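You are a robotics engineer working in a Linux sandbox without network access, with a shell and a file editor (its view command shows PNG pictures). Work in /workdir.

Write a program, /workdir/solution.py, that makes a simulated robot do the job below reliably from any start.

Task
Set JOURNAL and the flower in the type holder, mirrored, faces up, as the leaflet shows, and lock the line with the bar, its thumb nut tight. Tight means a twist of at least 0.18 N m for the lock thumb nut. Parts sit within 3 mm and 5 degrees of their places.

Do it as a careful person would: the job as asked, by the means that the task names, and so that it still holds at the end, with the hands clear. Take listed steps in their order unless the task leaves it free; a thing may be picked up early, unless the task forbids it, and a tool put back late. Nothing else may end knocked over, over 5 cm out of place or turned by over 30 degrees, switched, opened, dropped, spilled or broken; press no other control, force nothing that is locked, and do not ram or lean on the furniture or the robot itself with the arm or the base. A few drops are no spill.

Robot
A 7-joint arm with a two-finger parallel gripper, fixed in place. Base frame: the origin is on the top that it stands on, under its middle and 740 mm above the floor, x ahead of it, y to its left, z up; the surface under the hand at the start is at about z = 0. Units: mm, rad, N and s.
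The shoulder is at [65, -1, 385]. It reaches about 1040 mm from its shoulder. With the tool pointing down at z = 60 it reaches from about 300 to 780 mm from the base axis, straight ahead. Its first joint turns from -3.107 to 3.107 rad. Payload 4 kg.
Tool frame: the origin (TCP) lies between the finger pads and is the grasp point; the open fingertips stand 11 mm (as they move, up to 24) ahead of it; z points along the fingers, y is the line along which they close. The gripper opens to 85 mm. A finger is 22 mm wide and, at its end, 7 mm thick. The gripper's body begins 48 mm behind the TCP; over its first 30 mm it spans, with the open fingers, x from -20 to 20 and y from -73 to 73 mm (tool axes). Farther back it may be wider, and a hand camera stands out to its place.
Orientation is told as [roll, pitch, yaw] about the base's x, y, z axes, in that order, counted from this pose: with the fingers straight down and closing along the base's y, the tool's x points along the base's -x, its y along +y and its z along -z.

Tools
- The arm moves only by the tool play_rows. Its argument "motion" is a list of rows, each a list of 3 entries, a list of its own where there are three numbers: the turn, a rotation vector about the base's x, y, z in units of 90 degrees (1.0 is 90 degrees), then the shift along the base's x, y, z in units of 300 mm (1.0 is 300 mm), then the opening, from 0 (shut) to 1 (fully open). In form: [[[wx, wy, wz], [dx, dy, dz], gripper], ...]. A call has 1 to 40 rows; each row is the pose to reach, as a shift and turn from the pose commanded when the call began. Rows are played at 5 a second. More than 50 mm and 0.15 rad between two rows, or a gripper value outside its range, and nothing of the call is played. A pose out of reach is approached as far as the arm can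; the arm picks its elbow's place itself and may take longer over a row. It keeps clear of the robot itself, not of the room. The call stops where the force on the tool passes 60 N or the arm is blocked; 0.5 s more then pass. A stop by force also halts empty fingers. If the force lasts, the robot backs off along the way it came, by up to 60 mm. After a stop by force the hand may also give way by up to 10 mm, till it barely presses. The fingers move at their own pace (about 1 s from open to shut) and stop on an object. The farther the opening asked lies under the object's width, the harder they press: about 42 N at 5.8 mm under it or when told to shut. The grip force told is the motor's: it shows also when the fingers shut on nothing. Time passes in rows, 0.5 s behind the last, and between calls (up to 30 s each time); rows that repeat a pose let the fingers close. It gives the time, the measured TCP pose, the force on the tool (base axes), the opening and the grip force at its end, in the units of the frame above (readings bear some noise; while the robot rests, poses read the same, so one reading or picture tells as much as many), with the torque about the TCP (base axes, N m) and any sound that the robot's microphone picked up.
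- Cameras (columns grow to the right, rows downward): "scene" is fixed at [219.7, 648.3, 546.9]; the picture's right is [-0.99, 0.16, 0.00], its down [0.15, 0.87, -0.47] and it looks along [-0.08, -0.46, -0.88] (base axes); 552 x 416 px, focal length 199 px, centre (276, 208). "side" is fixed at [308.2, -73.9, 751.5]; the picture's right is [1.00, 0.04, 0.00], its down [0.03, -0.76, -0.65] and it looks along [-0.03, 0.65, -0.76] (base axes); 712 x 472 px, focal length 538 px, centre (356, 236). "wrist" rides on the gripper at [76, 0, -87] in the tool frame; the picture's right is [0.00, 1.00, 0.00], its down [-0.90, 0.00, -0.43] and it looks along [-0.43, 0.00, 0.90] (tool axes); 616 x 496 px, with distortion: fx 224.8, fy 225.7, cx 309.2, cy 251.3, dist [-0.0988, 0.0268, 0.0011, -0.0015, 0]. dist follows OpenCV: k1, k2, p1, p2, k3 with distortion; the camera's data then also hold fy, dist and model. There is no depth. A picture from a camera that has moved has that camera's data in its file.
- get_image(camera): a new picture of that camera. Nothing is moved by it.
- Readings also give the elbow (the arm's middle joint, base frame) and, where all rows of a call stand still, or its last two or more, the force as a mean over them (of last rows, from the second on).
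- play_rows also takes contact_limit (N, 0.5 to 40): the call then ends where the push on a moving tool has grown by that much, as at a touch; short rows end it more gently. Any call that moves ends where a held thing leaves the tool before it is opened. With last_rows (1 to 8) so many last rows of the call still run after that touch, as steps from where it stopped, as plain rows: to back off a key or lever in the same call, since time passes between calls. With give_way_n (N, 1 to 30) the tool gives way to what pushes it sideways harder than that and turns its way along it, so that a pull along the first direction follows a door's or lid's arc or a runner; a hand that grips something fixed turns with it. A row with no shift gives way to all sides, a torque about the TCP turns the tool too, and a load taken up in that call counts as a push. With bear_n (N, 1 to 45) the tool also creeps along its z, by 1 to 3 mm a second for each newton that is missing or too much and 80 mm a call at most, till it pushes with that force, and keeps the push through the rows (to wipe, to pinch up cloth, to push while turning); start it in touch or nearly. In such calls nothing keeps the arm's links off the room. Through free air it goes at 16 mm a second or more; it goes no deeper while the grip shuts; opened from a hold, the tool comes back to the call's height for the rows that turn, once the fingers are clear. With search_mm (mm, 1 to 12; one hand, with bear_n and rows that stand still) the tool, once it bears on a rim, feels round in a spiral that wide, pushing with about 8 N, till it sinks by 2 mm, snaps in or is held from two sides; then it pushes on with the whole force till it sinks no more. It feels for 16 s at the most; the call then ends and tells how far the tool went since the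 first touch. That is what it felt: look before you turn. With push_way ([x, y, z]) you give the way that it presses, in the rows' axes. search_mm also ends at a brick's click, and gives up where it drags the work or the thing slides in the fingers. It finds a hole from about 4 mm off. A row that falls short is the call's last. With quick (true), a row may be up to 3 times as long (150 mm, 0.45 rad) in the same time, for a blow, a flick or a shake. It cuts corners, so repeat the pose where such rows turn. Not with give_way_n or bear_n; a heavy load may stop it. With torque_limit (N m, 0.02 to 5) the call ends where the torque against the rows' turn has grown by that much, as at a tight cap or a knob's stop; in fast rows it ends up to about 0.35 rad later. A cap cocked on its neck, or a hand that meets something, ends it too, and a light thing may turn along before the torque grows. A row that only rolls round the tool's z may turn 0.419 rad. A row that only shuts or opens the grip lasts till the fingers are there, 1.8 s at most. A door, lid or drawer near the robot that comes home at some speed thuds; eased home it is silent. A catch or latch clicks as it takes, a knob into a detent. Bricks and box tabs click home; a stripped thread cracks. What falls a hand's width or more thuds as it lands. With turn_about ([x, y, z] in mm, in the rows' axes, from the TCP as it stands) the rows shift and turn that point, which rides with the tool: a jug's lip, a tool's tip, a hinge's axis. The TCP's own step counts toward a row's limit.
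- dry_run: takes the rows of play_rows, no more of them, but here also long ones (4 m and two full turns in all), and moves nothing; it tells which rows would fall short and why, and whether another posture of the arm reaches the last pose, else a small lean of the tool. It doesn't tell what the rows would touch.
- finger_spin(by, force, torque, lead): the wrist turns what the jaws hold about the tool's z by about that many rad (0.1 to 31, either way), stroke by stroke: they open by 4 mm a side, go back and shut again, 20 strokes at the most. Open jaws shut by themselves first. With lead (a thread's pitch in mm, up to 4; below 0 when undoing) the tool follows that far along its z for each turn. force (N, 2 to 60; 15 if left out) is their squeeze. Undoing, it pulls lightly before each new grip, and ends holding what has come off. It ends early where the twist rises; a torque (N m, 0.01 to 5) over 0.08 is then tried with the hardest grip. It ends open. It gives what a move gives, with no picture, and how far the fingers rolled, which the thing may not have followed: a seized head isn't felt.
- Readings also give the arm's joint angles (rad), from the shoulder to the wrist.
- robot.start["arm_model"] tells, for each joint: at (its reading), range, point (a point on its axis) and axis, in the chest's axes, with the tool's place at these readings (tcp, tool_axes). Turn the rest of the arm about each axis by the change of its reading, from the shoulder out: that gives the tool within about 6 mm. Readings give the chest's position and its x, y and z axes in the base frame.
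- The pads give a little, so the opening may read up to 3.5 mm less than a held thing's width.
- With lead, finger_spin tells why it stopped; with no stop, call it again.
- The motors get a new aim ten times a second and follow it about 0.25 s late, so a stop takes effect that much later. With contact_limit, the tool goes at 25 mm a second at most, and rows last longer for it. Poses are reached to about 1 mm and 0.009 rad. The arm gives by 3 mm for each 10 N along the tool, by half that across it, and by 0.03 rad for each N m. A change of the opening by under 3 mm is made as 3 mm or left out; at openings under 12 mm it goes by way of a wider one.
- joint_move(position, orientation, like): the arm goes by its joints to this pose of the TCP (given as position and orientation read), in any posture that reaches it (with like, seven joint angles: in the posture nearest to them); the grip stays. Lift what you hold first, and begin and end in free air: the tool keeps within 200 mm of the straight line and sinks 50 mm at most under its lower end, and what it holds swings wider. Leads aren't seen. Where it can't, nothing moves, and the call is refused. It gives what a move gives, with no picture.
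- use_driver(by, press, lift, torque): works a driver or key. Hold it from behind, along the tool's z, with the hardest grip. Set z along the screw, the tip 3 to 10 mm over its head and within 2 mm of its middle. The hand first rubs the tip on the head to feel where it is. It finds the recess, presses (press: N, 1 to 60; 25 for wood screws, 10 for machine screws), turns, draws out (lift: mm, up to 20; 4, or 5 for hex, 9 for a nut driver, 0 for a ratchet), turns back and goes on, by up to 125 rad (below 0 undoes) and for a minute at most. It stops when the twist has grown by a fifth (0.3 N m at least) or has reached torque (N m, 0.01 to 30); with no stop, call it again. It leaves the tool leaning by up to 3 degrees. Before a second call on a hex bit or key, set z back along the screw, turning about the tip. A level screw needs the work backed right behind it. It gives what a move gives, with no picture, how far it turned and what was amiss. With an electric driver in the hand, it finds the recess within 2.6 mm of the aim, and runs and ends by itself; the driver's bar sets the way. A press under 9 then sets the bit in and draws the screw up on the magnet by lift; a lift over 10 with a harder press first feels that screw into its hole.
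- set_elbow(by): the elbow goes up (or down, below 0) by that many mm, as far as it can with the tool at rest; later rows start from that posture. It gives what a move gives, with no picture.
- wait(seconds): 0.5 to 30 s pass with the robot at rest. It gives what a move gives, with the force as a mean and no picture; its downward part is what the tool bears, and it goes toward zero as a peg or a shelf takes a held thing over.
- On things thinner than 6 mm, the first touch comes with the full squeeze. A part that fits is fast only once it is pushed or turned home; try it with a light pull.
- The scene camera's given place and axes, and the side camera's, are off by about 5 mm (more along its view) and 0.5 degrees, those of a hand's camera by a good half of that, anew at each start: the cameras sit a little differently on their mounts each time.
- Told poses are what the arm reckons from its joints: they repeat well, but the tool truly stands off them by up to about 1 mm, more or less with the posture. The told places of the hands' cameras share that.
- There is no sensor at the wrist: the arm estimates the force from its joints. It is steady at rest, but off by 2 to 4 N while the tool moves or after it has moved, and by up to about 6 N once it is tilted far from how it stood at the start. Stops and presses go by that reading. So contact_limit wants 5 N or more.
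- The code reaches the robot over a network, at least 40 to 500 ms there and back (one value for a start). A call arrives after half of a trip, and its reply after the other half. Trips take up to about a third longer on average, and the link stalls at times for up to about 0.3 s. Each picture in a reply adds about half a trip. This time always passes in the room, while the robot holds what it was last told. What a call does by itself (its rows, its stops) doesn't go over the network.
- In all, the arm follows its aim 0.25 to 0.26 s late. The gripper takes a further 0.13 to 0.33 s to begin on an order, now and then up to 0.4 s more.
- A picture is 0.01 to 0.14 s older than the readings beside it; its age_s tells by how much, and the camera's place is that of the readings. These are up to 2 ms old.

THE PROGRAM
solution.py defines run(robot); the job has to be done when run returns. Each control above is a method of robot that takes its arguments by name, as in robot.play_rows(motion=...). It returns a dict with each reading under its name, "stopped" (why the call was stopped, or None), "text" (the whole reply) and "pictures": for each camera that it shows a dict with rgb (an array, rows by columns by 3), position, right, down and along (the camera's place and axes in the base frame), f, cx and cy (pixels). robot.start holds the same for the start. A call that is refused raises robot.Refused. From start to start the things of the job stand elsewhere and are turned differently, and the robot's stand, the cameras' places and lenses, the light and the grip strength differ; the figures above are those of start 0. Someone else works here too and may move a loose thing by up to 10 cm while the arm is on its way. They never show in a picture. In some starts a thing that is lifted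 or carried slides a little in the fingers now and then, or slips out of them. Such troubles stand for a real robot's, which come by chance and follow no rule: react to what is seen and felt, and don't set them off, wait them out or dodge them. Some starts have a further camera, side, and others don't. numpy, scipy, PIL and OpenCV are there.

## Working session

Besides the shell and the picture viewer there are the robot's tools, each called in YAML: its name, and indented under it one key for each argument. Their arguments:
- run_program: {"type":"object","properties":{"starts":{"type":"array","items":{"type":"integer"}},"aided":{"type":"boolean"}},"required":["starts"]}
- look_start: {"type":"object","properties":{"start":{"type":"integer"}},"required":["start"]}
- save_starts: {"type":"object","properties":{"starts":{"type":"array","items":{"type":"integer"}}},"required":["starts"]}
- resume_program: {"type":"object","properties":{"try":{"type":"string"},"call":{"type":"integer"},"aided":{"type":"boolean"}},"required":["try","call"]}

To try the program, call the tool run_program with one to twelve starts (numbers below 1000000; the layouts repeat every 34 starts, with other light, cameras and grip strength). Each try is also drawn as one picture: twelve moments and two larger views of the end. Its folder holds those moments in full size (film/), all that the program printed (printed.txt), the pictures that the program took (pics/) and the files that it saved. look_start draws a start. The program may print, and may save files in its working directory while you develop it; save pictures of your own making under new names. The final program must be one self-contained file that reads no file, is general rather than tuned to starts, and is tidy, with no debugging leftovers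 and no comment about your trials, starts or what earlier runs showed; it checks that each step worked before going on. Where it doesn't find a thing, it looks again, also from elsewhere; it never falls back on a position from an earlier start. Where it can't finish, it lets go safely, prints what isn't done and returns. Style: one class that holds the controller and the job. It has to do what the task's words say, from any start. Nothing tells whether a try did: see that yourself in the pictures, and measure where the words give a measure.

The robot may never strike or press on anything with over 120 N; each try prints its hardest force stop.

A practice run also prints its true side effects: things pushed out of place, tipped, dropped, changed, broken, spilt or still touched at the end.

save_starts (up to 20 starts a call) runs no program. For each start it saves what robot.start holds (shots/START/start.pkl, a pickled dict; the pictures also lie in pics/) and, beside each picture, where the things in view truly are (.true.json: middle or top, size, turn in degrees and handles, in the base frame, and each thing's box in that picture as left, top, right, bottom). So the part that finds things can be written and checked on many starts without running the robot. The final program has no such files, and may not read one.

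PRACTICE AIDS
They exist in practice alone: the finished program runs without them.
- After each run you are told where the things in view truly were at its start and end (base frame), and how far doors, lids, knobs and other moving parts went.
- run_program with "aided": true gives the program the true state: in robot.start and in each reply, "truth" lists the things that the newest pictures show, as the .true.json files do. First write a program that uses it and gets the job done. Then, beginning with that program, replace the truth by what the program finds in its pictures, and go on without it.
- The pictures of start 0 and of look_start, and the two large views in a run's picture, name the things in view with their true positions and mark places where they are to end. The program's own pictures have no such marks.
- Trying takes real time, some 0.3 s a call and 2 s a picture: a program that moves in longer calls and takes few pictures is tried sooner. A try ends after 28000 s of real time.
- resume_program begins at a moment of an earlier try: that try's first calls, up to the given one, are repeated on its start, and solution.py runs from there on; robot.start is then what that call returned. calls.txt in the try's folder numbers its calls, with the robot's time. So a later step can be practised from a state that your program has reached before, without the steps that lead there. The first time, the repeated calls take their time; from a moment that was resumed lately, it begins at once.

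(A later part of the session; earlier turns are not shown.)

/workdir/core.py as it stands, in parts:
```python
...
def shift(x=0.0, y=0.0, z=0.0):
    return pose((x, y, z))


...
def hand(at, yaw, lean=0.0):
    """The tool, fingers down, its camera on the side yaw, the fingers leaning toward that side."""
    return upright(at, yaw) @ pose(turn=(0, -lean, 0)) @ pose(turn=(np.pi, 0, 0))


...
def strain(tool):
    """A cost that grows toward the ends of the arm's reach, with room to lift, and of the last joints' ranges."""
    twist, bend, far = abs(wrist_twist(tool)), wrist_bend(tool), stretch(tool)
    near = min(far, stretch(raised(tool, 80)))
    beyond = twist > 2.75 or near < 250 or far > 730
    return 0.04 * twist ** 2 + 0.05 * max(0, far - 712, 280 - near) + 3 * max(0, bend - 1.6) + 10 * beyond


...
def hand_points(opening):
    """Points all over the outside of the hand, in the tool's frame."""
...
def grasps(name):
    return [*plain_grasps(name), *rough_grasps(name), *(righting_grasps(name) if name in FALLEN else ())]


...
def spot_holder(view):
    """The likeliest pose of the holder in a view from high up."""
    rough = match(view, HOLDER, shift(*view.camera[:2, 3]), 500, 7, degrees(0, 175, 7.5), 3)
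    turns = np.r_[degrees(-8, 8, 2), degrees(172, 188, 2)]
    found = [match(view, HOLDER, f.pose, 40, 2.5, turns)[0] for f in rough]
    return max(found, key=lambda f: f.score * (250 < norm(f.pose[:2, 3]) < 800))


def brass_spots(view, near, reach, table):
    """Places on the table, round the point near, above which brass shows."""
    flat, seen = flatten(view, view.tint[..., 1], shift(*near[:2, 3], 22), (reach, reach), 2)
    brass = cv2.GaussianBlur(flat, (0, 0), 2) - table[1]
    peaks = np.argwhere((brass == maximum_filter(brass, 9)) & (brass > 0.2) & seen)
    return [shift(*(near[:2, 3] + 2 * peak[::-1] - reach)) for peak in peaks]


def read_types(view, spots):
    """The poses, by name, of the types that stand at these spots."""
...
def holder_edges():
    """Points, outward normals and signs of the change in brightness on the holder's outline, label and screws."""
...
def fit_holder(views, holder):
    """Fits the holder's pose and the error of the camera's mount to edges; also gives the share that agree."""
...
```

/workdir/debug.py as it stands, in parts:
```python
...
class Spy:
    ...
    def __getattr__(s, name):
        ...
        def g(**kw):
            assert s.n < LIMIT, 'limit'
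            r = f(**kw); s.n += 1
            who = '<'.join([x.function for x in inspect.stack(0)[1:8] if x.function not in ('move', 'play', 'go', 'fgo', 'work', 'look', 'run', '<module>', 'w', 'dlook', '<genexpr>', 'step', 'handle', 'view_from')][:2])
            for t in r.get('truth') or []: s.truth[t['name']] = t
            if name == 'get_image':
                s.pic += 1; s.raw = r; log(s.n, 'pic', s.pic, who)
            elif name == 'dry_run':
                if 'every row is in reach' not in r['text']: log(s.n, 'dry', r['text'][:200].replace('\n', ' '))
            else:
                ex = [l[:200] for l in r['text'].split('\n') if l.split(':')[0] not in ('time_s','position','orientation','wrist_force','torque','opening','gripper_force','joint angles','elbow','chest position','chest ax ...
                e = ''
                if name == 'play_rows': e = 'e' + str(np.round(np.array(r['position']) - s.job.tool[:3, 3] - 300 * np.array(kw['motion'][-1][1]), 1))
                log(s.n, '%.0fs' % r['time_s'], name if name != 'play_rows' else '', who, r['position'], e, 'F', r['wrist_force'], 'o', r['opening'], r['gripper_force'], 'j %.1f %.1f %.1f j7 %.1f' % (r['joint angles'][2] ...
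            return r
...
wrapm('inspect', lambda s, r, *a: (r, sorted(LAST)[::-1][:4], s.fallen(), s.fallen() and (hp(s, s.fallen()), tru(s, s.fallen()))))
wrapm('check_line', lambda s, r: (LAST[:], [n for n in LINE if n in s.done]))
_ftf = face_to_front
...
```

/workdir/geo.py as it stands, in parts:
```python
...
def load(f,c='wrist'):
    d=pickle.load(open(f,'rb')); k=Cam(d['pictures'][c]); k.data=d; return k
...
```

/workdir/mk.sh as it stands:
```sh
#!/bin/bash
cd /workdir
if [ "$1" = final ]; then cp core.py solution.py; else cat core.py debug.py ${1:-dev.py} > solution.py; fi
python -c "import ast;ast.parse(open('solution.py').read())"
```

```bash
        self.pictures += 1
        self.mount = blend(self.mount, inv(self.measured()) @ told, 1 / self.pictures)
        return Record(rgb=picture["rgb"], tint=np.log(picture["rgb"].astype(np.float32) + 12) @ TINT,
                      told=told, camera=told @ self.mount_error, tool=told @ inv(self.mount),
                      focal=np.array([picture["f"], picture["fy"]]), centre=np.array([picture["cx"], picture["cy"]]),
                      dist=picture["dist"], last_row=400 if between_fingers else 272)

    def view_from(self, tools, berth=90):
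        """A view from the easiest of these poses that is within reach and clear of other things, if there is one."""
        needed, load = self.headroom(None, 280, berth), hand_points(FULL_OPENING * self.grip)
        for tool in sorted(tools, key=strain):
            if strain(tool) < 3 and needed(tool, load) <= 0 and self.reachable(tool) and self.travel(tool):
                return self.look()
        return None

    # ------------------------------------------------------------ finding the holder

    def locate_holder(self):
        """Looks round from close to the base until the holder is seen and measured."""
        side, joint = bearing(self.tool[:3, 3]), self.reading["joint angles"][6]
        self.travel(upright(self.tool[:3, 3], -np.sign(joint)) @ pose(turn=turn_of(self.tool)))
        for swing, yaw in ((0, 0), (0, 0.9), (0, -0.9), (-0.5, -0.9), (0.5, 0.9), (-1.0, -0.9), (1.0, 0.9)):
            self.travel(hand(near_base(side + swing), side + swing + yaw, 0.2))
            found = spot_holder(self.look())
            if found.score > 0.72 and self.measure_holder(found.pose):
                return
        raise Failure("the type holder was not found")

    def measure_holder(self, holder):
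        """Measures the holder, and with it the camera's mount, from several sides; tells whether that worked."""
        yaw = yaw_of(holder)
        yaw += np.pi * (abs(wrap(yaw - bearing(holder[:3, 3]))) > 1.7)
        twist = wrap(yaw - bearing(holder[:3, 3]))
        self.travel(hand(holder[:3, 3], yaw) @ shift(-50, 0, -300))
        overview = self.look()
        found = spot_holder(overview)
        if found.score < 0.75 or distance(found.pose, holder) > 40:
            return False
        holder, views = match(overview, HOLDER, found.pose, 6, 1.2, degrees(-2, 2, 0.5))[0].pose, []
        for turn, back, height in ((0, 55, 190), (1.5, 76, 140), (1.5, 76, 110), (-1.5, 76, 110)):
            turn = np.clip(turn, -2.2 - twist, 2.2 - twist)
            self.travel(hand(apply(holder, (0, -8, 0)), yaw + turn) @ shift(-back, 0, -height))
            views.append(self.look())
        holder, mount_error, agreement = fit_holder(views, holder)
        if agreement < 0.7:
            return False
        self.holder, self.mount_error, self.work_yaw = holder, mount_error, yaw
        overview.camera = overview.told @ mount_error
        self.note_surroundings(overview)
        return True

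    def note_surroundings(self, view):
        """Takes the table's tint from beside the holder, and notes the bar and the nut if they show clearly."""
        beside = flatten(view, view.tint, self.holder, (160, 80), 5)[0]
        self.table = np.median(beside[np.r_[:5, -5:0]], (0, 1))
        self.map_table(view)
        for name, turns in (("bar", degrees(0, 170, 10)), ("nut", [0])):
            found = match(view, SHAPES[name], shift(*view.camera[:2, 3]), 420, 2, turns)[0]
            if found.score > 0.82 and self.in_the_open(found.pose):
                self.note(name, found.pose)

    # ------------------------------------------------------------ what lies where

    def in_channel(self, place, within=5):
        return all(abs((inv(self.holder) @ place)[:2, 3]) < (94, within))

    def level(self, place):
        """The height of what a thing at that place stands on."""
        if all(abs((inv(self.holder) @ place)[:2, 3]) < (119.5, 34.6)):
            return self.holder[2, 3] + (FLOOR if self.in_channel(place, 14) else HOLDER.level)
        return 5 * (self.case is not None and all(abs((inv(self.case) @ place)[:2, 3]) < (100, 82.5)))

    def footing(self, view, spot):
        """Where something stands that was seen as if it stood on the table at a spot."""
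        higher = blend(spot, view.camera, 33 / view.camera[2, 3])
        spot = higher if self.level(higher) > 5 else spot
        return shift(*spot[:2, 3], self.level(spot))

    def note(self, name, place):
        """Keeps a part's place. A type that looks the same when turned is taken to stand as it or the others did."""
        (x, y, z), yaw, level = place[:3, 3], yaw_of(place), self.level(place)
        if name in SYMMETRY:
            others = [self.places[n] for n in SPARES if n in self.places and not self.in_channel(place)]
            like = self.places.get(name, (others + [self.holder])[0])
            yaw += SYMMETRY[name] * np.round(wrap(yaw_of(like) - yaw) / SYMMETRY[name])
        self.places[name] = upright((x, y, z if z > level + 6 else level), yaw)

    def lose(self, name):
        """Has a part looked for anew, first near where it was."""
        self.lost = self.places.pop(name)
        self.done.discard(name)

    def fallen(self):
        return next((name for name in self.places if name in FALLEN), None)

    def seat(self, name):
        """Where a part belongs; for a spare type that is where it was found."""
        return self.homes[name] if name in SPARES else self.holder @ SEATS[name]

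    def seated(self, name, slack=1.0):
        """Whether a type is seen in its seat; the oftener it has been slid home, the more the picture is in doubt."""
        off = inv(self.seat(name)) @ self.places[name]
        if name in SPARES:
            return norm(off[:3, 3]) < 25 and abs(yaw_of(off)) < 0.35
        slack = max(slack, min(0.3 + 0.4 * self.handled[name], 1.9))
        return norm(off[:3, 3]) < 1.2 * slack and abs(yaw_of(off)) < 0.07 * slack

    def map_table(self, view):
        """Notes where a view shows bare table; a low one, which may look under things, only adds what is new."""
        flat, seen = flatten(view, cv2.GaussianBlur(view.tint, (0, 0), 1.5), np.eye(4), (MAP_REACH,) * 2, MAP_STEP)
        bare = binary_opening(seen & (abs(flat - self.table)[..., :2].max(-1) < 0.035), np.ones((5, 5)))
        self.bare |= bare & (~self.seen | (view.camera[2, 3] > 330))
        self.seen |= seen

    def obstacles(self, but):
        """Boxes (frame of the foot, size) round all that is known to stand on the table, but for the named part."""
        boxes = [ROBOT_PLATE] + [(self.holder @ shift(x, y), size) for x, y, size in HOLDER_BOXES]
        boxes += [(self.case @ shift(x, y), size) for x, y, size in CASE_BOXES if self.case is not None]
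        return boxes + [(place, SHAPES[name].size) for name, place in self.places.items() if name != but]

    def unknown_heights(self):
        """A map of how high the things may be that are neither bare table nor known; they are taken to be steep."""
        known = height_map(self.obstacles(None), 20) != 0
        unknown = binary_opening(self.seen & ~self.bare & ~known, np.ones((5, 5)))
        inside = distance_transform_edt(unknown) - distance_transform_edt(~unknown)
        return np.minimum(2 * MAP_STEP * (inside + 2), 280)

    def in_the_open(self, spot):
        """Whether a spot is clear of large unknown things."""
        column, row = cells(spot[None, :2, 3])[0]
        return self.unknown_heights()[row, column] < 65

    # ------------------------------------------------------------ finding the parts

    def without(self, view, names=None):
        """A view with these parts painted out, or else the standing types and all that is set."""
        tint = view.tint.copy()
        for name in set(self.done.union(TYPES) if names is None else names) & set(self.places):
            outline = project(view, apply(self.places[name], block(*SHAPES[name].size, 2)))
            cv2.fillConvexPoly(tint, cv2.convexHull(np.round(outline).astype(np.int32)), self.table.tolist())
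        return Record(**dict(vars(view), tint=tint))

    def look_for_case(self):
        """Looks all round the holder for the type case."""
        for turn in (0, 0.9, -0.9, 2, -2):
            centre = self.holder @ spun(turn) @ shift(250)
            at, yaw = apply(centre, (-150, 0, 290)), yaw_of(centre)
            self.travel(hand(at, yaw, 0.3) if abs(wrap(yaw - self.work_yaw)) < 1.5 else hand(at, yaw + np.pi))
            view = self.look()
            self.map_table(view)
            found = match(view, CASE, centre @ shift(z=-centre[2, 3]), 250, 5, degrees(0, 175, 5))[0]
            if found.score > 0.64:
                if self.case is not None and distance(self.case, found.pose) > 20:
                    self.homes.clear()
                self.case = refine([view], CASE, found.pose, (5, 5, 0, 0, 0, 0.1), 2).pose
                return

    def note_types(self, view, near, reach):
        """Notes the types that stand round a point and forgets those that have gone."""
        spots = brass_spots(self.without(view, self.done & set(LINE)), near, reach, self.table)
        types = read_types(view, filter(self.in_the_open, (self.footing(view, spot) for spot in spots)))
        for name in sorted(set(TYPES) - self.done | set(SPARES), key=lambda n: n in SYMMETRY):
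            if name in types:
                self.note(name, types[name])
                self.homes.setdefault(name, self.places[name])
            elif name in self.places and distance(self.places[name], near) < reach - 10:
                if clear_of_hand(view, project(view, apply(self.places[name], block(20, 20, 23)))).all():
                    del self.places[name]
        self.done -= set(SPARES)
        self.done |= {name for name in SPARES if name in self.places and self.seated(name)}

    def suspects(self, view, names, near):
        """Matches of these shapes in a view, each with the spot where the thing would stand, the likeliest first."""
        view, found = self.without(view), []
        for name in names:
            turns = [0] if name == "nut" else degrees(0, 165, 15)
            for f in match(view, SHAPES[name], shift(*near[:2, 3]), 260, 1.5, turns, 3):
                f.name, f.spot = name, self.footing(view, f.pose)
                if f.score > 0.6 and stands_out(view, name, f.pose, self.table) and self.in_the_open(f.spot):
                    found.append(f)
        return sorted(found, key=lambda f: -f.score)

    def end_views(self, place):
        """Slanting views of the two ends of what lies at a place, as far as the arm can get them."""
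        point = (*place[:2, 3], self.level(place))
        views = [self.view_from(over(point, 95, yaw_of(place) + side * np.pi / 2, 60) @ shift(0, 135 * side * end)
                                for side in (1, -1)) for end in (1, -1)]
        return [view for view in views if view is not None]

    def inspect(self, names, spot):
        """Looks closely at a spot and notes which of these shapes lies there; tells whether any does."""
        tools = [over(spot[:3, 3], 105, bearing(spot[:3, 3]) + turn) for turn in degrees(-120, 120, 30)]
        above, a_type = self.view_from(tools) or self.view_from(tools, 0), names[0] in FALLEN
        if above is None:
            return False
        if a_type:
            self.note_types(above, spot, 30)
            if any(distance(self.places[name], spot) < 14 for name in TYPES if name in self.places):
                return True
        plain = self.without(above)
        guesses = {name: match(plain, SHAPES[name], spot, 30, 1, [0] if name == "nut" else degrees(0, 170, 10))[0]
                   for name in names}
        best = best_of(guesses.values())
        views = [above] + (self.end_views(best.pose) if best.score > 0.6 else [])
        level, plain, options = self.level(best.pose), [self.without(view) for view in views], []
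        lifts, turns = (0, 14, 28) if level > 5 else (0,), (0,) if a_type else (0, np.pi)
        for (name, guess), lift, turn in product(guesses.items(), lifts, turns):
            near = upright((*guess.pose[:2, 3], level + lift), yaw_of(guess.pose) + turn)
            options.append((refine(plain, SHAPES[name], near, (4, 4, 6 * (len(views) > 1), 0, 0, 0.3), 0.8), name))
        found, name = max(options, key=lambda option: option[0].score)
        grounded = -8 < found.pose[2, 3] < (70 if level > 5 else 25)
        if max(found.score, (found.score + best.score) / 2) < 0.66 or not grounded:
            return False
        if name in FALLEN and FALLEN[name].on_side:
            found.pose = face_to_front(views, SHAPES[name], found.pose, self.table, self.laid)
        self.note(name, found.pose)
        return True

    def lookouts(self, name, lost):
        """Points round which a part may lie, the likeliest first, and the side to look from."""
        if lost is not None:
            yield lost, 0
        if name in TYPES:
            self.look_for_case()
            if self.case is not None:
                yield from ((self.case, 0), (self.case, -1.2))
        inward = upright(SHOULDER, bearing(self.holder[:3, 3])) @ shift(300)
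        points = [self.holder, inward, self.holder @ shift(-150, -130), self.holder @ shift(130, -130), lost]
        points += [(self.holder if lost is None else lost) @ shift(x, y) for x, y, _ in ring(190, 0, count=6)]
        for turn in (0, 1.2, -1.2):
            yield from ((point, turn) for point in points + [self.case] if point is not None)
            self.dismissed.clear()

    def search(self, name):
        """Looks for a part until it is seen standing, or something is seen that has fallen over."""
        kind, lost, self.lost = "type" if name in TYPES else name, self.lost, None
        names = [name] * (kind != "type") + [key for key in FALLEN if key[0] == kind]
        for count, (place, turn) in enumerate(self.lookouts(name, lost)):
            near = shift(*place[:2, 3])
            view = self.view_from([over(near[:3, 3], 180, bearing(near[:3, 3]) + turn, 35)])
            if view is None:
                continue
            self.map_table(view)
            if kind == "type":
                self.note_types(view, near, 150)
            for found in self.suspects(view, names[:2], near):
                wanted = name not in self.places or kind == "type" and any(n not in self.places for n in TYPES)
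                if wanted and not close_to(found.spot, self.dismissed):
                    if not self.inspect(names, found.spot):
                        self.dismissed.append(found.spot)
                    if self.fallen():
                        return
                clear = found.name == name and found.score > 0.8 and not close_to(found.spot, self.doubted)
                if clear and name not in self.places:
                    self.note(name, found.pose)
            if name in self.places and (count > 0 or lost is None or all(n in self.places for n in self.homes)):
                return
        raise Failure(f"the {name} was not found")

    def sight(self, name):
        """Measures a part that should lie just below the hand; tells whether it does."""
        view, near = self.look(between_fingers=True), self.places[name]
        shape = (FACES if name in TYPES and self.in_channel(near) else SHAPES)[name]
        rough = match(view, shape, near, 14, 0.7, [0] if name == "nut" else degrees(-24, 24, 8))[0]
        ways = [rough.pose @ spun(turn) for turn in ((0, np.pi) if name == "bar" else (0,))]
        found = best_of(refine([view], shape, way, (3, 3, 0, 0, 0, 0.3 * (name != "nut"))) for way in ways)
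        if name in TYPES:
            found.score = max(found.score, refine([view], FACES[name], found.pose, (1, 1, 0, 0, 0, 0.1)).score - 0.1)
        if found.score < 0.72:
            return False
        self.note(name, found.pose)
        return True

    def check_line(self, slack):
        """Looks over the types that are set; those that seem out of place no longer count as done."""
        self.line_checked = True
        if not self.done & set(LINE):
            return
        self.travel(over(apply(self.holder, (35, 0, FLOOR)), 110, self.work_yaw, 45))
        view = self.look()
        for name in self.done & set(LINE):
            found = refine([view], FACES[name], self.places[name], (3, 3, 0, 0, 0, 0.2))
            self.note(name, found.pose)
            if found.score < 0.65 or not self.seated(name, slack):
                self.done.discard(name)

    # ------------------------------------------------------------ planning

    def headroom(self, but, highest, berth=0):
        """A function that tells by how much a pose has to be raised to keep some points of the tool clear.

        The berth is kept from what stands behind the holder: the leaflet leans out over the table.
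        """
        unknown = self.unknown_heights()
        behind = height_map([(self.holder @ shift(0, 400), (1200, 600, 1))], 0) > 0
        unknown = np.maximum(unknown, maximum_filter(unknown * behind, 2 * berth // MAP_STEP + 1))
        heights = np.maximum(height_map(self.obstacles(but), CLEARANCE), np.minimum(unknown, highest))

        def needed(tool, load):
            points = apply(tool, load)
            column, row = cells(points).T
            return (heights[row, column] - points[:, 2]).max() + CLEARANCE

        return needed

    def crowding(self, name):
        """A function that rates how near the hand, at a pose and some openings, comes to other things than a part.

        The elbow swings out where the hand leans, so the wrist then has to keep away from the wall behind the holder.
        """
        boxes = [(inv(frame), np.multiply(size, (0.5, 0.5, 1))) for frame, size in self.obstacles(name)]
        heights = self.unknown_heights()

        def rate(tool, *openings):
            points = apply(tool, np.vstack([hand_points(opening) for opening in openings]))
            gaps = np.array([norm(np.maximum(abs(apply(frame, points)) - half, 0), axis=1).min()
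                             for frame, half in boxes])
            known = (0.04 * np.maximum(6 - gaps, 0) ** 2 + 5 * (gaps < 0.3)).sum()
            column, row = cells(points).T
            unknown = 0.04 * max(0, (heights[row, column] - points[:, 2]).max())
            behind = apply(inv(self.holder) @ tool, WRIST)[1] + 150 * np.hypot(*tool[:2, 2])
            return known + unknown + 0.02 * max(0, behind - 200)

        return rate

    def rank(self, name, place, options, crowding):
        """The cost and the grasp for each option that is within reach with the part at a place, the easiest first."""
        ranked = []
        for grasp in options:
            tool = place @ grasp.tool
            at_seat = 0 if name == "nut" or name in FALLEN else strain(self.seat(name) @ grasp.tool)
            grasp.fits = grasp.fits and at_seat < 2
            cost = grasp.cost + strain(tool) + strain(tool @ HOVER) + (at_seat if grasp.fits else 1.5)
            if cost < 10:
                cost += sum(norm(turn_of(tool @ inv(bad))) < 0.2 and distance(tool, bad) < 20 for bad in self.failed)
                ranked.append((cost + crowding(tool, grasp.span, grasp.opening), grasp))
        return sorted(ranked, key=lambda option: option[0])

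    def plan(self, name):
        """The easiest grasp that the arm can reach."""
        place = self.places[name]
        options = [grasp for _, grasp in self.rank(name, place, grasps(name), self.crowding(name))]
        if not options:
            raise Failure("a part lies out of reach")
        return next((g for g in options[:40] if self.reachable(place @ g.tool @ HOVER, place @ g.tool)), options[0])

    def free_spot(self, tipped=None):
        """A pose on bare table nearby in which the held part is tipped over, or else can be taken in a fitting way."""
        name, now, crowding = self.part, self.tool @ self.held, self.crowding(self.part)
        room = MAP_STEP * distance_transform_edt(self.bare & (height_map(self.obstacles(name), 10) == 0))
        y, x = np.indices(room.shape) * MAP_STEP - MAP_REACH
        awkward = np.maximum(abs(np.hypot(x - SHOULDER[0], y) - 450) - 80, 0)
        best = (np.hypot(x - now[0, 3], y - now[1, 3]) + 8 * np.maximum(90 - room, 0) + 10 * awkward).argmin()
        fitting, options = [grasp for grasp in grasps(name) if grasp.fits and grasp.cost == 0], []
        for turn in degrees(0, 345, 15):
            spot = upright((x.flat[best], y.flat[best], 0), turn)
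            if tipped is not None:
                options.append((0, spot @ tipped, []))
            else:
                options += [(cost, spot, [spot @ g.tool]) for cost, g in self.rank(name, spot, fitting, crowding)[:1]]
        if not options:
            raise Blocked
        options.sort(key=lambda o: o[0] + strain(self.put(o[1])) + crowding(self.put(o[1]), self.span + 10))
        return next((spot for _, spot, later in options if self.reachable(self.put(spot), *later)), options[0][1])

    # ------------------------------------------------------------ handling a part

    def pick(self, name, grasp):
        """Takes the part below the hand; tells whether it is held."""
        tool = self.places[name] @ grasp.tool
        if not self.feel(tool @ shift(z=-40), 20) and (not self.feel(tool, 5) or distance(self.tool, tool) < 3):
            self.set_grip(0)
            width = self.reading["opening"]
            as_seen = -3.5 < width - grasp.span < (4 if name in FALLEN else 1.5) and not grasp.rough
            if name == "O" and self.toppled and width < 16.5 and grasp.span == 17:
                self.places[name], grasp.fits = self.places[name] @ spun(np.pi / 2), False
            if as_seen or (grasp.rough or name in FALLEN) and 8 < width < 28:
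                grasp.fits &= as_seen
                self.held, self.span, self.part = inv(self.tool) @ self.places[name], width, name
                return True
            self.set_grip(grasp.opening)
        self.move(self.tool @ shift(z=-70))
        return False

    def put(self, place):
        """The pose of the tool that brings the held part to a place."""
        return place @ inv(self.held)

    def carry(self, place, above=None):
        """Takes the held part over a place, just clear of what stands on the way, then to that height above it."""
        needed, foot, goal = self.headroom(self.part, 70), (self.tool @ self.held)[2, 3], self.put(place)
        load = np.vstack([hand_points(self.span), apply(self.held, block(*SHAPES[self.part].size))])
        height = max(needed(tool, load) + (tool @ self.held)[2, 3] for tool in [self.tool] + self.path([goal], 8))
        height = max(height, foot, self.places[self.part][2, 3] + CLEARANCE)
        goals = [raised(self.tool, height - foot), raised(goal, height - place[2, 3])]
        if above:
            goals.append(raised(goal, above))
        if not self.go(*goals, step=25):
            raise Blocked

    def carry_beside(self, place, divide=0):
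        """Takes the held part low to the holder's side near a place; to the far side if it lay beyond the divide."""
        side = np.sign((inv(self.holder) @ self.places[self.part])[1, 3] - divide)
        self.carry(shift(*62 * side * self.holder[:3, 1]) @ place)

    def gauge(self, level=None):
        """Measures how the part sits in the fingers; level is the height of its foot, where a touch has told that."""
        view, shape = self.look(between_fingers=True), IN_HAND[self.part]
        mark = BAR_HOLE if self.part == "bar" else np.eye(4)
        near = view.tool @ self.held @ mark
        if level is not None:
            near[2, 3] = level
        found = refine([view], shape, match(view, shape, near, 8, 0.5, [0])[0].pose, (3, 1, 0, 0, 0, 0), 0.4)
        if found.score > 0.6:
            self.held[[0, 2], 3] = (inv(view.tool) @ found.pose @ inv(mark))[[0, 2], 3]

    def lower(self, place, beyond=3):
        """Lowers the held part at a place until it touches; gives how far above the place it stopped."""
        self.feel(raised(self.put(place), -beyond))
        height = (self.measured() @ self.held)[2, 3] - place[2, 3]
        self.move(raised(self.put(place), height + 0.2))
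        return height

    def let_go(self):
        place, self.held = self.tool @ self.held, None
        self.places[self.part] = upright((*place[:2, 3], self.level(place)), yaw_of(place))
        self.set_grip(self.span + 10)
        self.move(self.tool @ shift(z=-25), raised(self.tool @ shift(z=-25), 50))

    def put_down(self, place):
        self.carry(place, 14)
        self.lower(place, 12)
        self.let_go()

    def put_back(self):
        """Returns the held part to where it was taken, and gives the arm room for another attempt."""
        try:
            self.put_down(self.places[self.part])
        except Blocked:
            self.drop_off()
        self.unwind(0)

    def drop_off(self):
        """Sets the held part down on whatever lies below it."""
        now = self.tool @ self.held
        self.lower(raised(now, -now[2, 3]))
        self.let_go()
        self.lose(self.part)

    # ------------------------------------------------------------ the types and the bar

    def set_type(self):
        """Stands the held type in the channel and slides it up to the line; tells whether it went in."""
        seat, taken = self.seat(self.part), self.places[self.part]
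        off = inv(self.holder) @ taken
        if not self.in_channel(taken) or abs(yaw_of(off)) > 0.2 or off[0, 3] < STUD or off[2, 3] > FLOOR + 3:
            self.carry_beside(seat @ shift(-20), 55)
            self.carry(seat @ shift(-20))
            for side in (0, 1.5, -1.5):
                self.move(raised(self.put(seat @ shift(-20, side)), 17))
                if self.lower(seat @ shift(-20, side)) < 7:
                    break
            else:
                return False
        self.gauge(seat[2, 3])
        out = overhang(self.part, inv(self.held))
        short = out + 0.7 if out > 0.2 and self.part != LINE[0] else 0  # the fingers must not meet the neighbour
        self.feel(raised(self.put(seat @ shift(-short)), 0.4))
        self.let_go()
        return True

    def onto_stud(self, place, depth, enough):
        """Lowers the held part from the place where its hole meets the tip of the stud; gives how far it sank."""
        self.carry_beside(place)
        self.carry(place, 8)
        self.gauge()
        for attempt in range(3):
            self.move(raised(self.put(place), 5))
            sunk = -self.lower(place, depth)
            if sunk < enough and attempt > 0:
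                self.play([self.tool] * 3, bear_n=8, search_mm=4)
                self.tool = self.measured()
                sunk = place[2, 3] - (self.tool @ self.held)[2, 3]
            if sunk > enough:
                break
            self.gauge(place[2, 3])
        return sunk

    def set_bar(self):
        """Lays the held bar over the stud; tells whether it went down."""
        if self.onto_stud(raised(self.seat("bar"), STUD_TOP - FLOOR), 23, 14) < 14:
            return False
        self.let_go()
        self.done.add("bar")
        return True

    # ------------------------------------------------------------ the nut

    def set_nut(self):
        """Puts the held nut on the stud and screws it down; tells whether the thread took it.

        The right way up, it sinks by a few mm. If it slides on further, it is upside down.
        """
        self.held = self.held @ spun(yaw_of(self.tool) - yaw_of(self.tool @ self.held))
        sunk = self.onto_stud(upright(apply(self.holder, (STUD, 0, STUD_TOP)), yaw_of(self.round_nut())), 12, 2)
        if sunk > 9:
            self.part, self.places[NUT_OVERTURNED] = NUT_OVERTURNED, self.places.pop("nut")
        if not 2 < sunk <= 9:
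            return False
        self.held, self.places["nut"] = None, self.seat("nut")
        self.screw_down()
        return True

    def screw_down(self):
        """Spins the nut until it is down on the bar and tight; one that binds on the way is backed off first."""
        for _ in range(5):
            why = self.spin(1, 19)
            if "shut on nothing" in why:
                self.move(raised(self.tool, 75))
                self.lose("nut")
                return
            if "no room" in why:
                self.move(raised(self.tool, 75))
                self.unwind(0)
                self.travel(raised(self.round_nut(), 75))
            elif self.nut_is_down():
                if self.tighten():
                    self.done.add("nut")
                    self.move(raised(self.tool, 75))
                    return
            elif why:
                self.move(self.round_nut(-1))
                self.spin(-1, 3)
            self.move(self.round_nut())
        raise Failure("the thumb nut does not go down tight")

    def round_nut(self, way=1):
        """The pose of the fingers round the nut from which the wrist has room to turn it that way."""
        at = apply(self.holder, (STUD, 0, FLOOR + 38))
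        return hand(at, bearing(at) + 1.3 * way)

    def spin(self, way, strokes, force=15):
        """Turns the nut between the fingers, a stroke at a time, until something stops it; tells what that was."""
        for _ in range(strokes):
            self.reading = self.robot.finger_spin(by=2.6 * way, force=force, torque=TIGHT, lead=PITCH * way)
            self.tool, why = self.measured(), self.reading["stopped"] or ""
            self.set_grip(38)
            self.move(self.round_nut(way))
            if why:
                break
        return why

    def nut_is_down(self):
        """Feels with the shut fingers for the top of the nut."""
        self.move(raised(self.round_nut(), 18))
        self.set_grip(0)
        self.feel(raised(self.round_nut(), 3))
        top = self.measured()[2, 3] - tip_reach(0) - self.seat("nut")[2, 3]
        self.move(raised(self.round_nut(), 18))
        self.set_grip(42)
        return top < SHAPES["nut"].size[2] + 2.5

    def tighten(self):
        """Turns the nut with the hardest grip, the oftener the weaker that is; tells whether it then bears TIGHT."""
        effort = 0
        while effort < 300:
            self.move(self.round_nut())
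            self.set_grip(0)
            effort += max(self.reading["gripper_force"], 15)
            self.move(self.round_nut(-1))
            self.set_grip(38)
        self.move(self.round_nut())
        return "rose to the torque" in self.spin(1, 3, force=60)

    # ------------------------------------------------------------ the job

    def handle(self, name, grasp):
        """Takes the held part where it belongs, or puts it down so that it can be taken in a better way."""
        self.handled[name] += 1
        if name in FALLEN:
            place = self.free_spot(grasp.tipped if grasp.fits else None)
            self.put_down(place)
            self.toppled, self.laid = True, place
            self.lose(name)
            if name == NUT_OVERTURNED and grasp.fits:
                axis = np.arctan2(-place[1, 2], -place[0, 2])
                self.note(NUT_ON_RIM, upright((*apply(place, (0, 0, 6))[:2], 0), axis))
        elif not grasp.fits:
            self.put_down(self.free_spot())
        elif name in SPARES:
            self.put_down(self.homes[name])
        elif not {"bar": self.set_bar, "nut": self.set_nut}.get(name, self.set_type)():
            self.line_checked = False
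            self.put_down(self.free_spot())

    def deliver(self, name, grasp):
        """Handles the part just taken; if the way is blocked it goes back, and if it slips it counts as lost."""
        taken = self.tool
        self.failed.clear()
        try:
            try:
                self.handle(name, grasp)
            except Blocked:
                self.failed.append(taken)
                self.put_back()
        except Slip:
            self.places[self.part], self.held, self.line_checked = self.tool @ self.held, None, False
            self.lose(self.part)

    def miss(self, name, tool):
        """Keeps a failed grasp in mind; what is missed again and again is looked for anew."""
        self.failed.append(tool)
        if name in FALLEN and len(self.failed) % 5 == 0:
            self.dismissed.append(self.places[name])
        if name in FALLEN or len(self.failed) % 3 == 0:
            self.lose(name)

    def step(self, name):
        """Looks at a part from close up and, if it is where it was expected but not in its seat, handles it once."""
        expected, grasp = self.places[name], self.plan(name)
        if not self.travel(expected @ grasp.tool @ HOVER, grip=grasp.opening / FULL_OPENING):
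            self.miss(name, expected @ grasp.tool)
        elif name not in FALLEN and not self.sight(name):
            self.lose(name)
            if name in TYPES and close_to(expected, self.doubted[-2:], 15):
                self.places[ASKEW] = expected
            self.doubted.append(expected)
        elif name in TYPES and self.seated(name):
            self.done.add(name)
            self.line_checked &= name != LINE[-1]
        elif distance(expected, self.places[name]) < 6 and abs(yaw_of(inv(expected) @ self.places[name])) < 0.2:
            if self.pick(name, grasp):
                self.deliver(name, grasp)
            else:
                self.miss(name, expected @ grasp.tool)

    def todo(self):
        """The parts that are not in their seats, in the order of the leaflet; then spare types that were upset."""
        return [name for name in list(SEATS) + [n for n in SPARES if n in self.homes] if name not in self.done]

    def work(self):
        self.locate_holder()
        for _ in range(150):
            self.unwind()
            if not self.line_checked and "bar" not in self.done:
                self.check_line(1.7)
            if not self.todo():
                break
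            name = self.fallen() or self.todo()[0]
            if name in self.places and (self.lost is None or name in FALLEN):
                self.step(name)
            else:
                self.search(name)
        self.check_line(2.5)

    def run(self):
        """Does the job as far as it goes, lets go, tells what is left and takes the hand clear."""
        try:
            self.work()
        except (Failure, self.robot.Refused, ValueError, cv2.error) as failure:
            print(f"Stopped: {failure}.")
        with suppress(Slip, self.robot.Refused):
            if self.held is not None:
                self.drop_off()
        self.held = None
        if self.todo():
            print(f"Not in place: {', '.join(self.todo())}.")
        with suppress(self.robot.Refused):
            self.go(over((*self.tool[:2, 3], 220), 0, yaw_of(self.tool), 0))


def run(robot):
    Typesetter(robot).run()
EOF
cat part1.py part2.py > core.py; rm part1.py part2.py; awk '{ if (length($0)>120) print FILENAME": "FNR": "length($0) }' core.py; wc -l core.py
cat > cmp.py <<'E'
import ast,sys,re,difflib
def funcs(p):
    t=ast.parse(open(p).read()); out={}
    for n in ast.walk(t):
        if isinstance(n,(ast.FunctionDef,ast.ClassDef,ast.Module)) and n.body and isinstance(n.body[0],ast.Expr) and isinstance(getattr(n.body[0],'value',None),ast.Constant) and len(n.body)>1: n.body=n.body[1:]
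    for n in t.body:
        for m in (n.body if isinstance(n,ast.ClassDef) else [n]):
            if isinstance(m,ast.FunctionDef):
                s=ast.unparse(m)
                for a,b in (('np.linalg.norm','norm'),('upright((0, 0, 0), ','spun('),('self.over(','over('),('self.cells','cells'),('self.height_map','height_map'),('FULL_OPENING','85'),('(0, 0, -WRIST_BEHIND_TCP)','WRIST'),('self.tries','self.handled')): s=s.replace(a,b)
                out[m.name+('_' if m is n and m.name=='run' else '')]=s
    return out
a,b=funcs(sys.argv[1]),funcs(sys.argv[2])
print('gone',set(a)-set(b),'new',set(b)-set(a)); print('changed',[k for k in a if k in b and a[k]!=b[k]])
E
python cmp.py core_v7.py core.py
```

```text
1419 core.py
gone set() new {'deliver', 'best_of', 'end_views', 'spun', 'note_surroundings', 'screw_down', 'grasp_at', 'near_base'}
changed ['wrist_bend', 'strain', 'box', 'type_shape', 'hand_points', 'plain_grasps', 'rough_grasps', 'righting_grasps', 'flatten', 'match', 'refine', 'spot_holder', 'read_types', 'holder_edges', 'fit_holder', '__init__', 'rows', 'play', 'go', 'travel', 'unwind', 'reachable', 'look', 'over', 'locate_holder', 'measure_holder', 'level', 'seated', 'look_for_case', 'suspects', 'view_from', 'inspect', 'search', 'sight', 'check_line', 'cells', 'height_map', 'unknown_heights', 'crowding', 'rank', 'free_spot', 'carry', 'gauge', 'set_type', 'set_nut', 'spin', 'tighten', 'handle', 'step', 'work', 'run']
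```

```bash
cd /workdir && python - <<'E'
import numpy as np, core as B, core_v7 as A, pickle
from types import SimpleNamespace as R
def same(a,b):
    if isinstance(a,R): return set(vars(a))==set(vars(b)) and all(same(getattr(a,k),getattr(b,k)) for k in vars(a))
    if isinstance(a,dict): return list(a)==list(b) and all(same(a[k],b[k]) for k in a)
    if isinstance(a,(list,tuple)): return len(a)==len(b) and all(same(x,y) for x,y in zip(a,b))
    if isinstance(a,str): return a==b
    return np.shape(a)==np.shape(b) and np.allclose(a,b)
for k in dir(A):
    if k.isupper():
        if not hasattr(B,k): print('gone',k)
        elif not same(getattr(A,k),getattr(B,k)): print('DIFF',k)
print('grasps',all(same(A.grasps(n),B.grasps(n)) for n in A.SHAPES))
print('hand',same(A.hand_points(30),B.hand_points(30)), same(A.holder_edges(),B.holder_edges()))
r=np.random.default_rng(0)
T=[A.hand(r.uniform(-600,600,3),r.uniform(-3,3),r.uniform(-.7,.7)) for _ in range(300)]
print('strain',all(same(A.strain(t),B.strain(t)) for t in T))
def view(f):
    d=pickle.load(open(f,'rb')); v=R(**d); v.tint=np.log(v.rgb.astype(np.float32)+12)@A.TINT; return v
V=[view('runs/038_start163/v%03d.pkl'%k) for k in range(1,10)]
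print([v.who for v in V])
print('spot',same(A.spot_holder(V[0]),B.spot_holder(V[0])))
print('fit',same(A.fit_holder(V[2:6],V[7].holder),B.fit_holder(V[2:6],V[7].holder)))
v=V[7]; sp=[A.shift(*s[:2,3],5) for s in A.brass_spots(v,v.case,150,v.table)]
print('read',same(A.read_types(v,sp),B.read_types(v,sp)),len(sp))
E
python - <<'E'
import ast,builtins
src=open('/workdir/core.py').read(); t=ast.parse(src)
import symtable,re
names={n.id for n in ast.walk(t) if isinstance(n,ast.Name) and isinstance(n.ctx,ast.Load)}
defs={n.id for n in ast.walk(t) if isinstance(n,ast.Name) and isinstance(n.ctx,ast.Store)}|{n.name for n in ast.walk(t) if isinstance(n,(ast.FunctionDef,ast.ClassDef))}|{a.arg for n in ast.walk(t) if isinstance(n,ast.arguments) for a in n.args+n.kwonlyargs+[x for x in (n.vararg,n.kwarg) if x]}|{(a.asname or a.name) for n in ast.walk(t) if isinstance(n,(ast.Import,ast.ImportFrom)) for a in n.names}
attrs={n.attr for n in ast.walk(t) if isinstance(n,ast.Attribute)}
print('undefined',names-defs-set(dir(builtins))); print('unused',defs-names-attrs)
selfa={n.attr for n in ast.walk(t) if isinstance(n,ast.Attribute) and isinstance(n.value,ast.Name) and n.value.id=='self'}
stored={n.attr for n in ast.walk(t) if isinstance(n,ast.Attribute) and isinstance(n.ctx,ast.Store)}
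meth={m.name for c in t.body if isinstance(c,ast.ClassDef) for m in c.body if isinstance(m,ast.FunctionDef)}
print('self undefined',selfa-stored-meth)
# locals shadowing module-level functions
top={n.name for n in t.body if isinstance(n,ast.FunctionDef)}|{'inv','norm'}
for f in ast.walk(t):
    if isinstance(f,ast.FunctionDef):
        loc={n.id for n in ast.walk(f) if isinstance(n,ast.Name) and isinstance(n.ctx,ast.Store)}|{a.arg for a in f.args.args}
        if loc&top: print('shadow',f.name,loc&top)
E
```

```text
gone WRIST_BEHIND_TCP
grasps True
hand True True
strain True
['locate_holder', 'measure_holder', 'measure_holder', 'measure_holder', 'measure_holder', 'measure_holder', 'look_for_case', 'search', 'sight']
spot True
fit True
read True 18
undefined {'failure'}
unused {'_', '__init__'}
self undefined set()
```

```bash
cd /workdir && sed -i "s/wrapm('check_line', lambda s, r: /wrapm('check_line', lambda s, r, *a: /; s/'step', 'handle', 'view_from'/'step', 'handle', 'deliver', 'view_from'/" debug.py && (echo "DROPS=list(SEATS); ONLY=list(SEATS); CHANCE=0.25; TIMES=1; NEAR=999; TILT=0.25; SEED=3"; cat dev_drops.py) > dev.py; ./mk.sh; tail -3 solution.py
```

```text
Typesetter.go = fgo
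_todo = Typesetter.todo
Typesetter.todo = lambda self: [n for n in _todo(self) if n in SPARES or n in ONLY]
```

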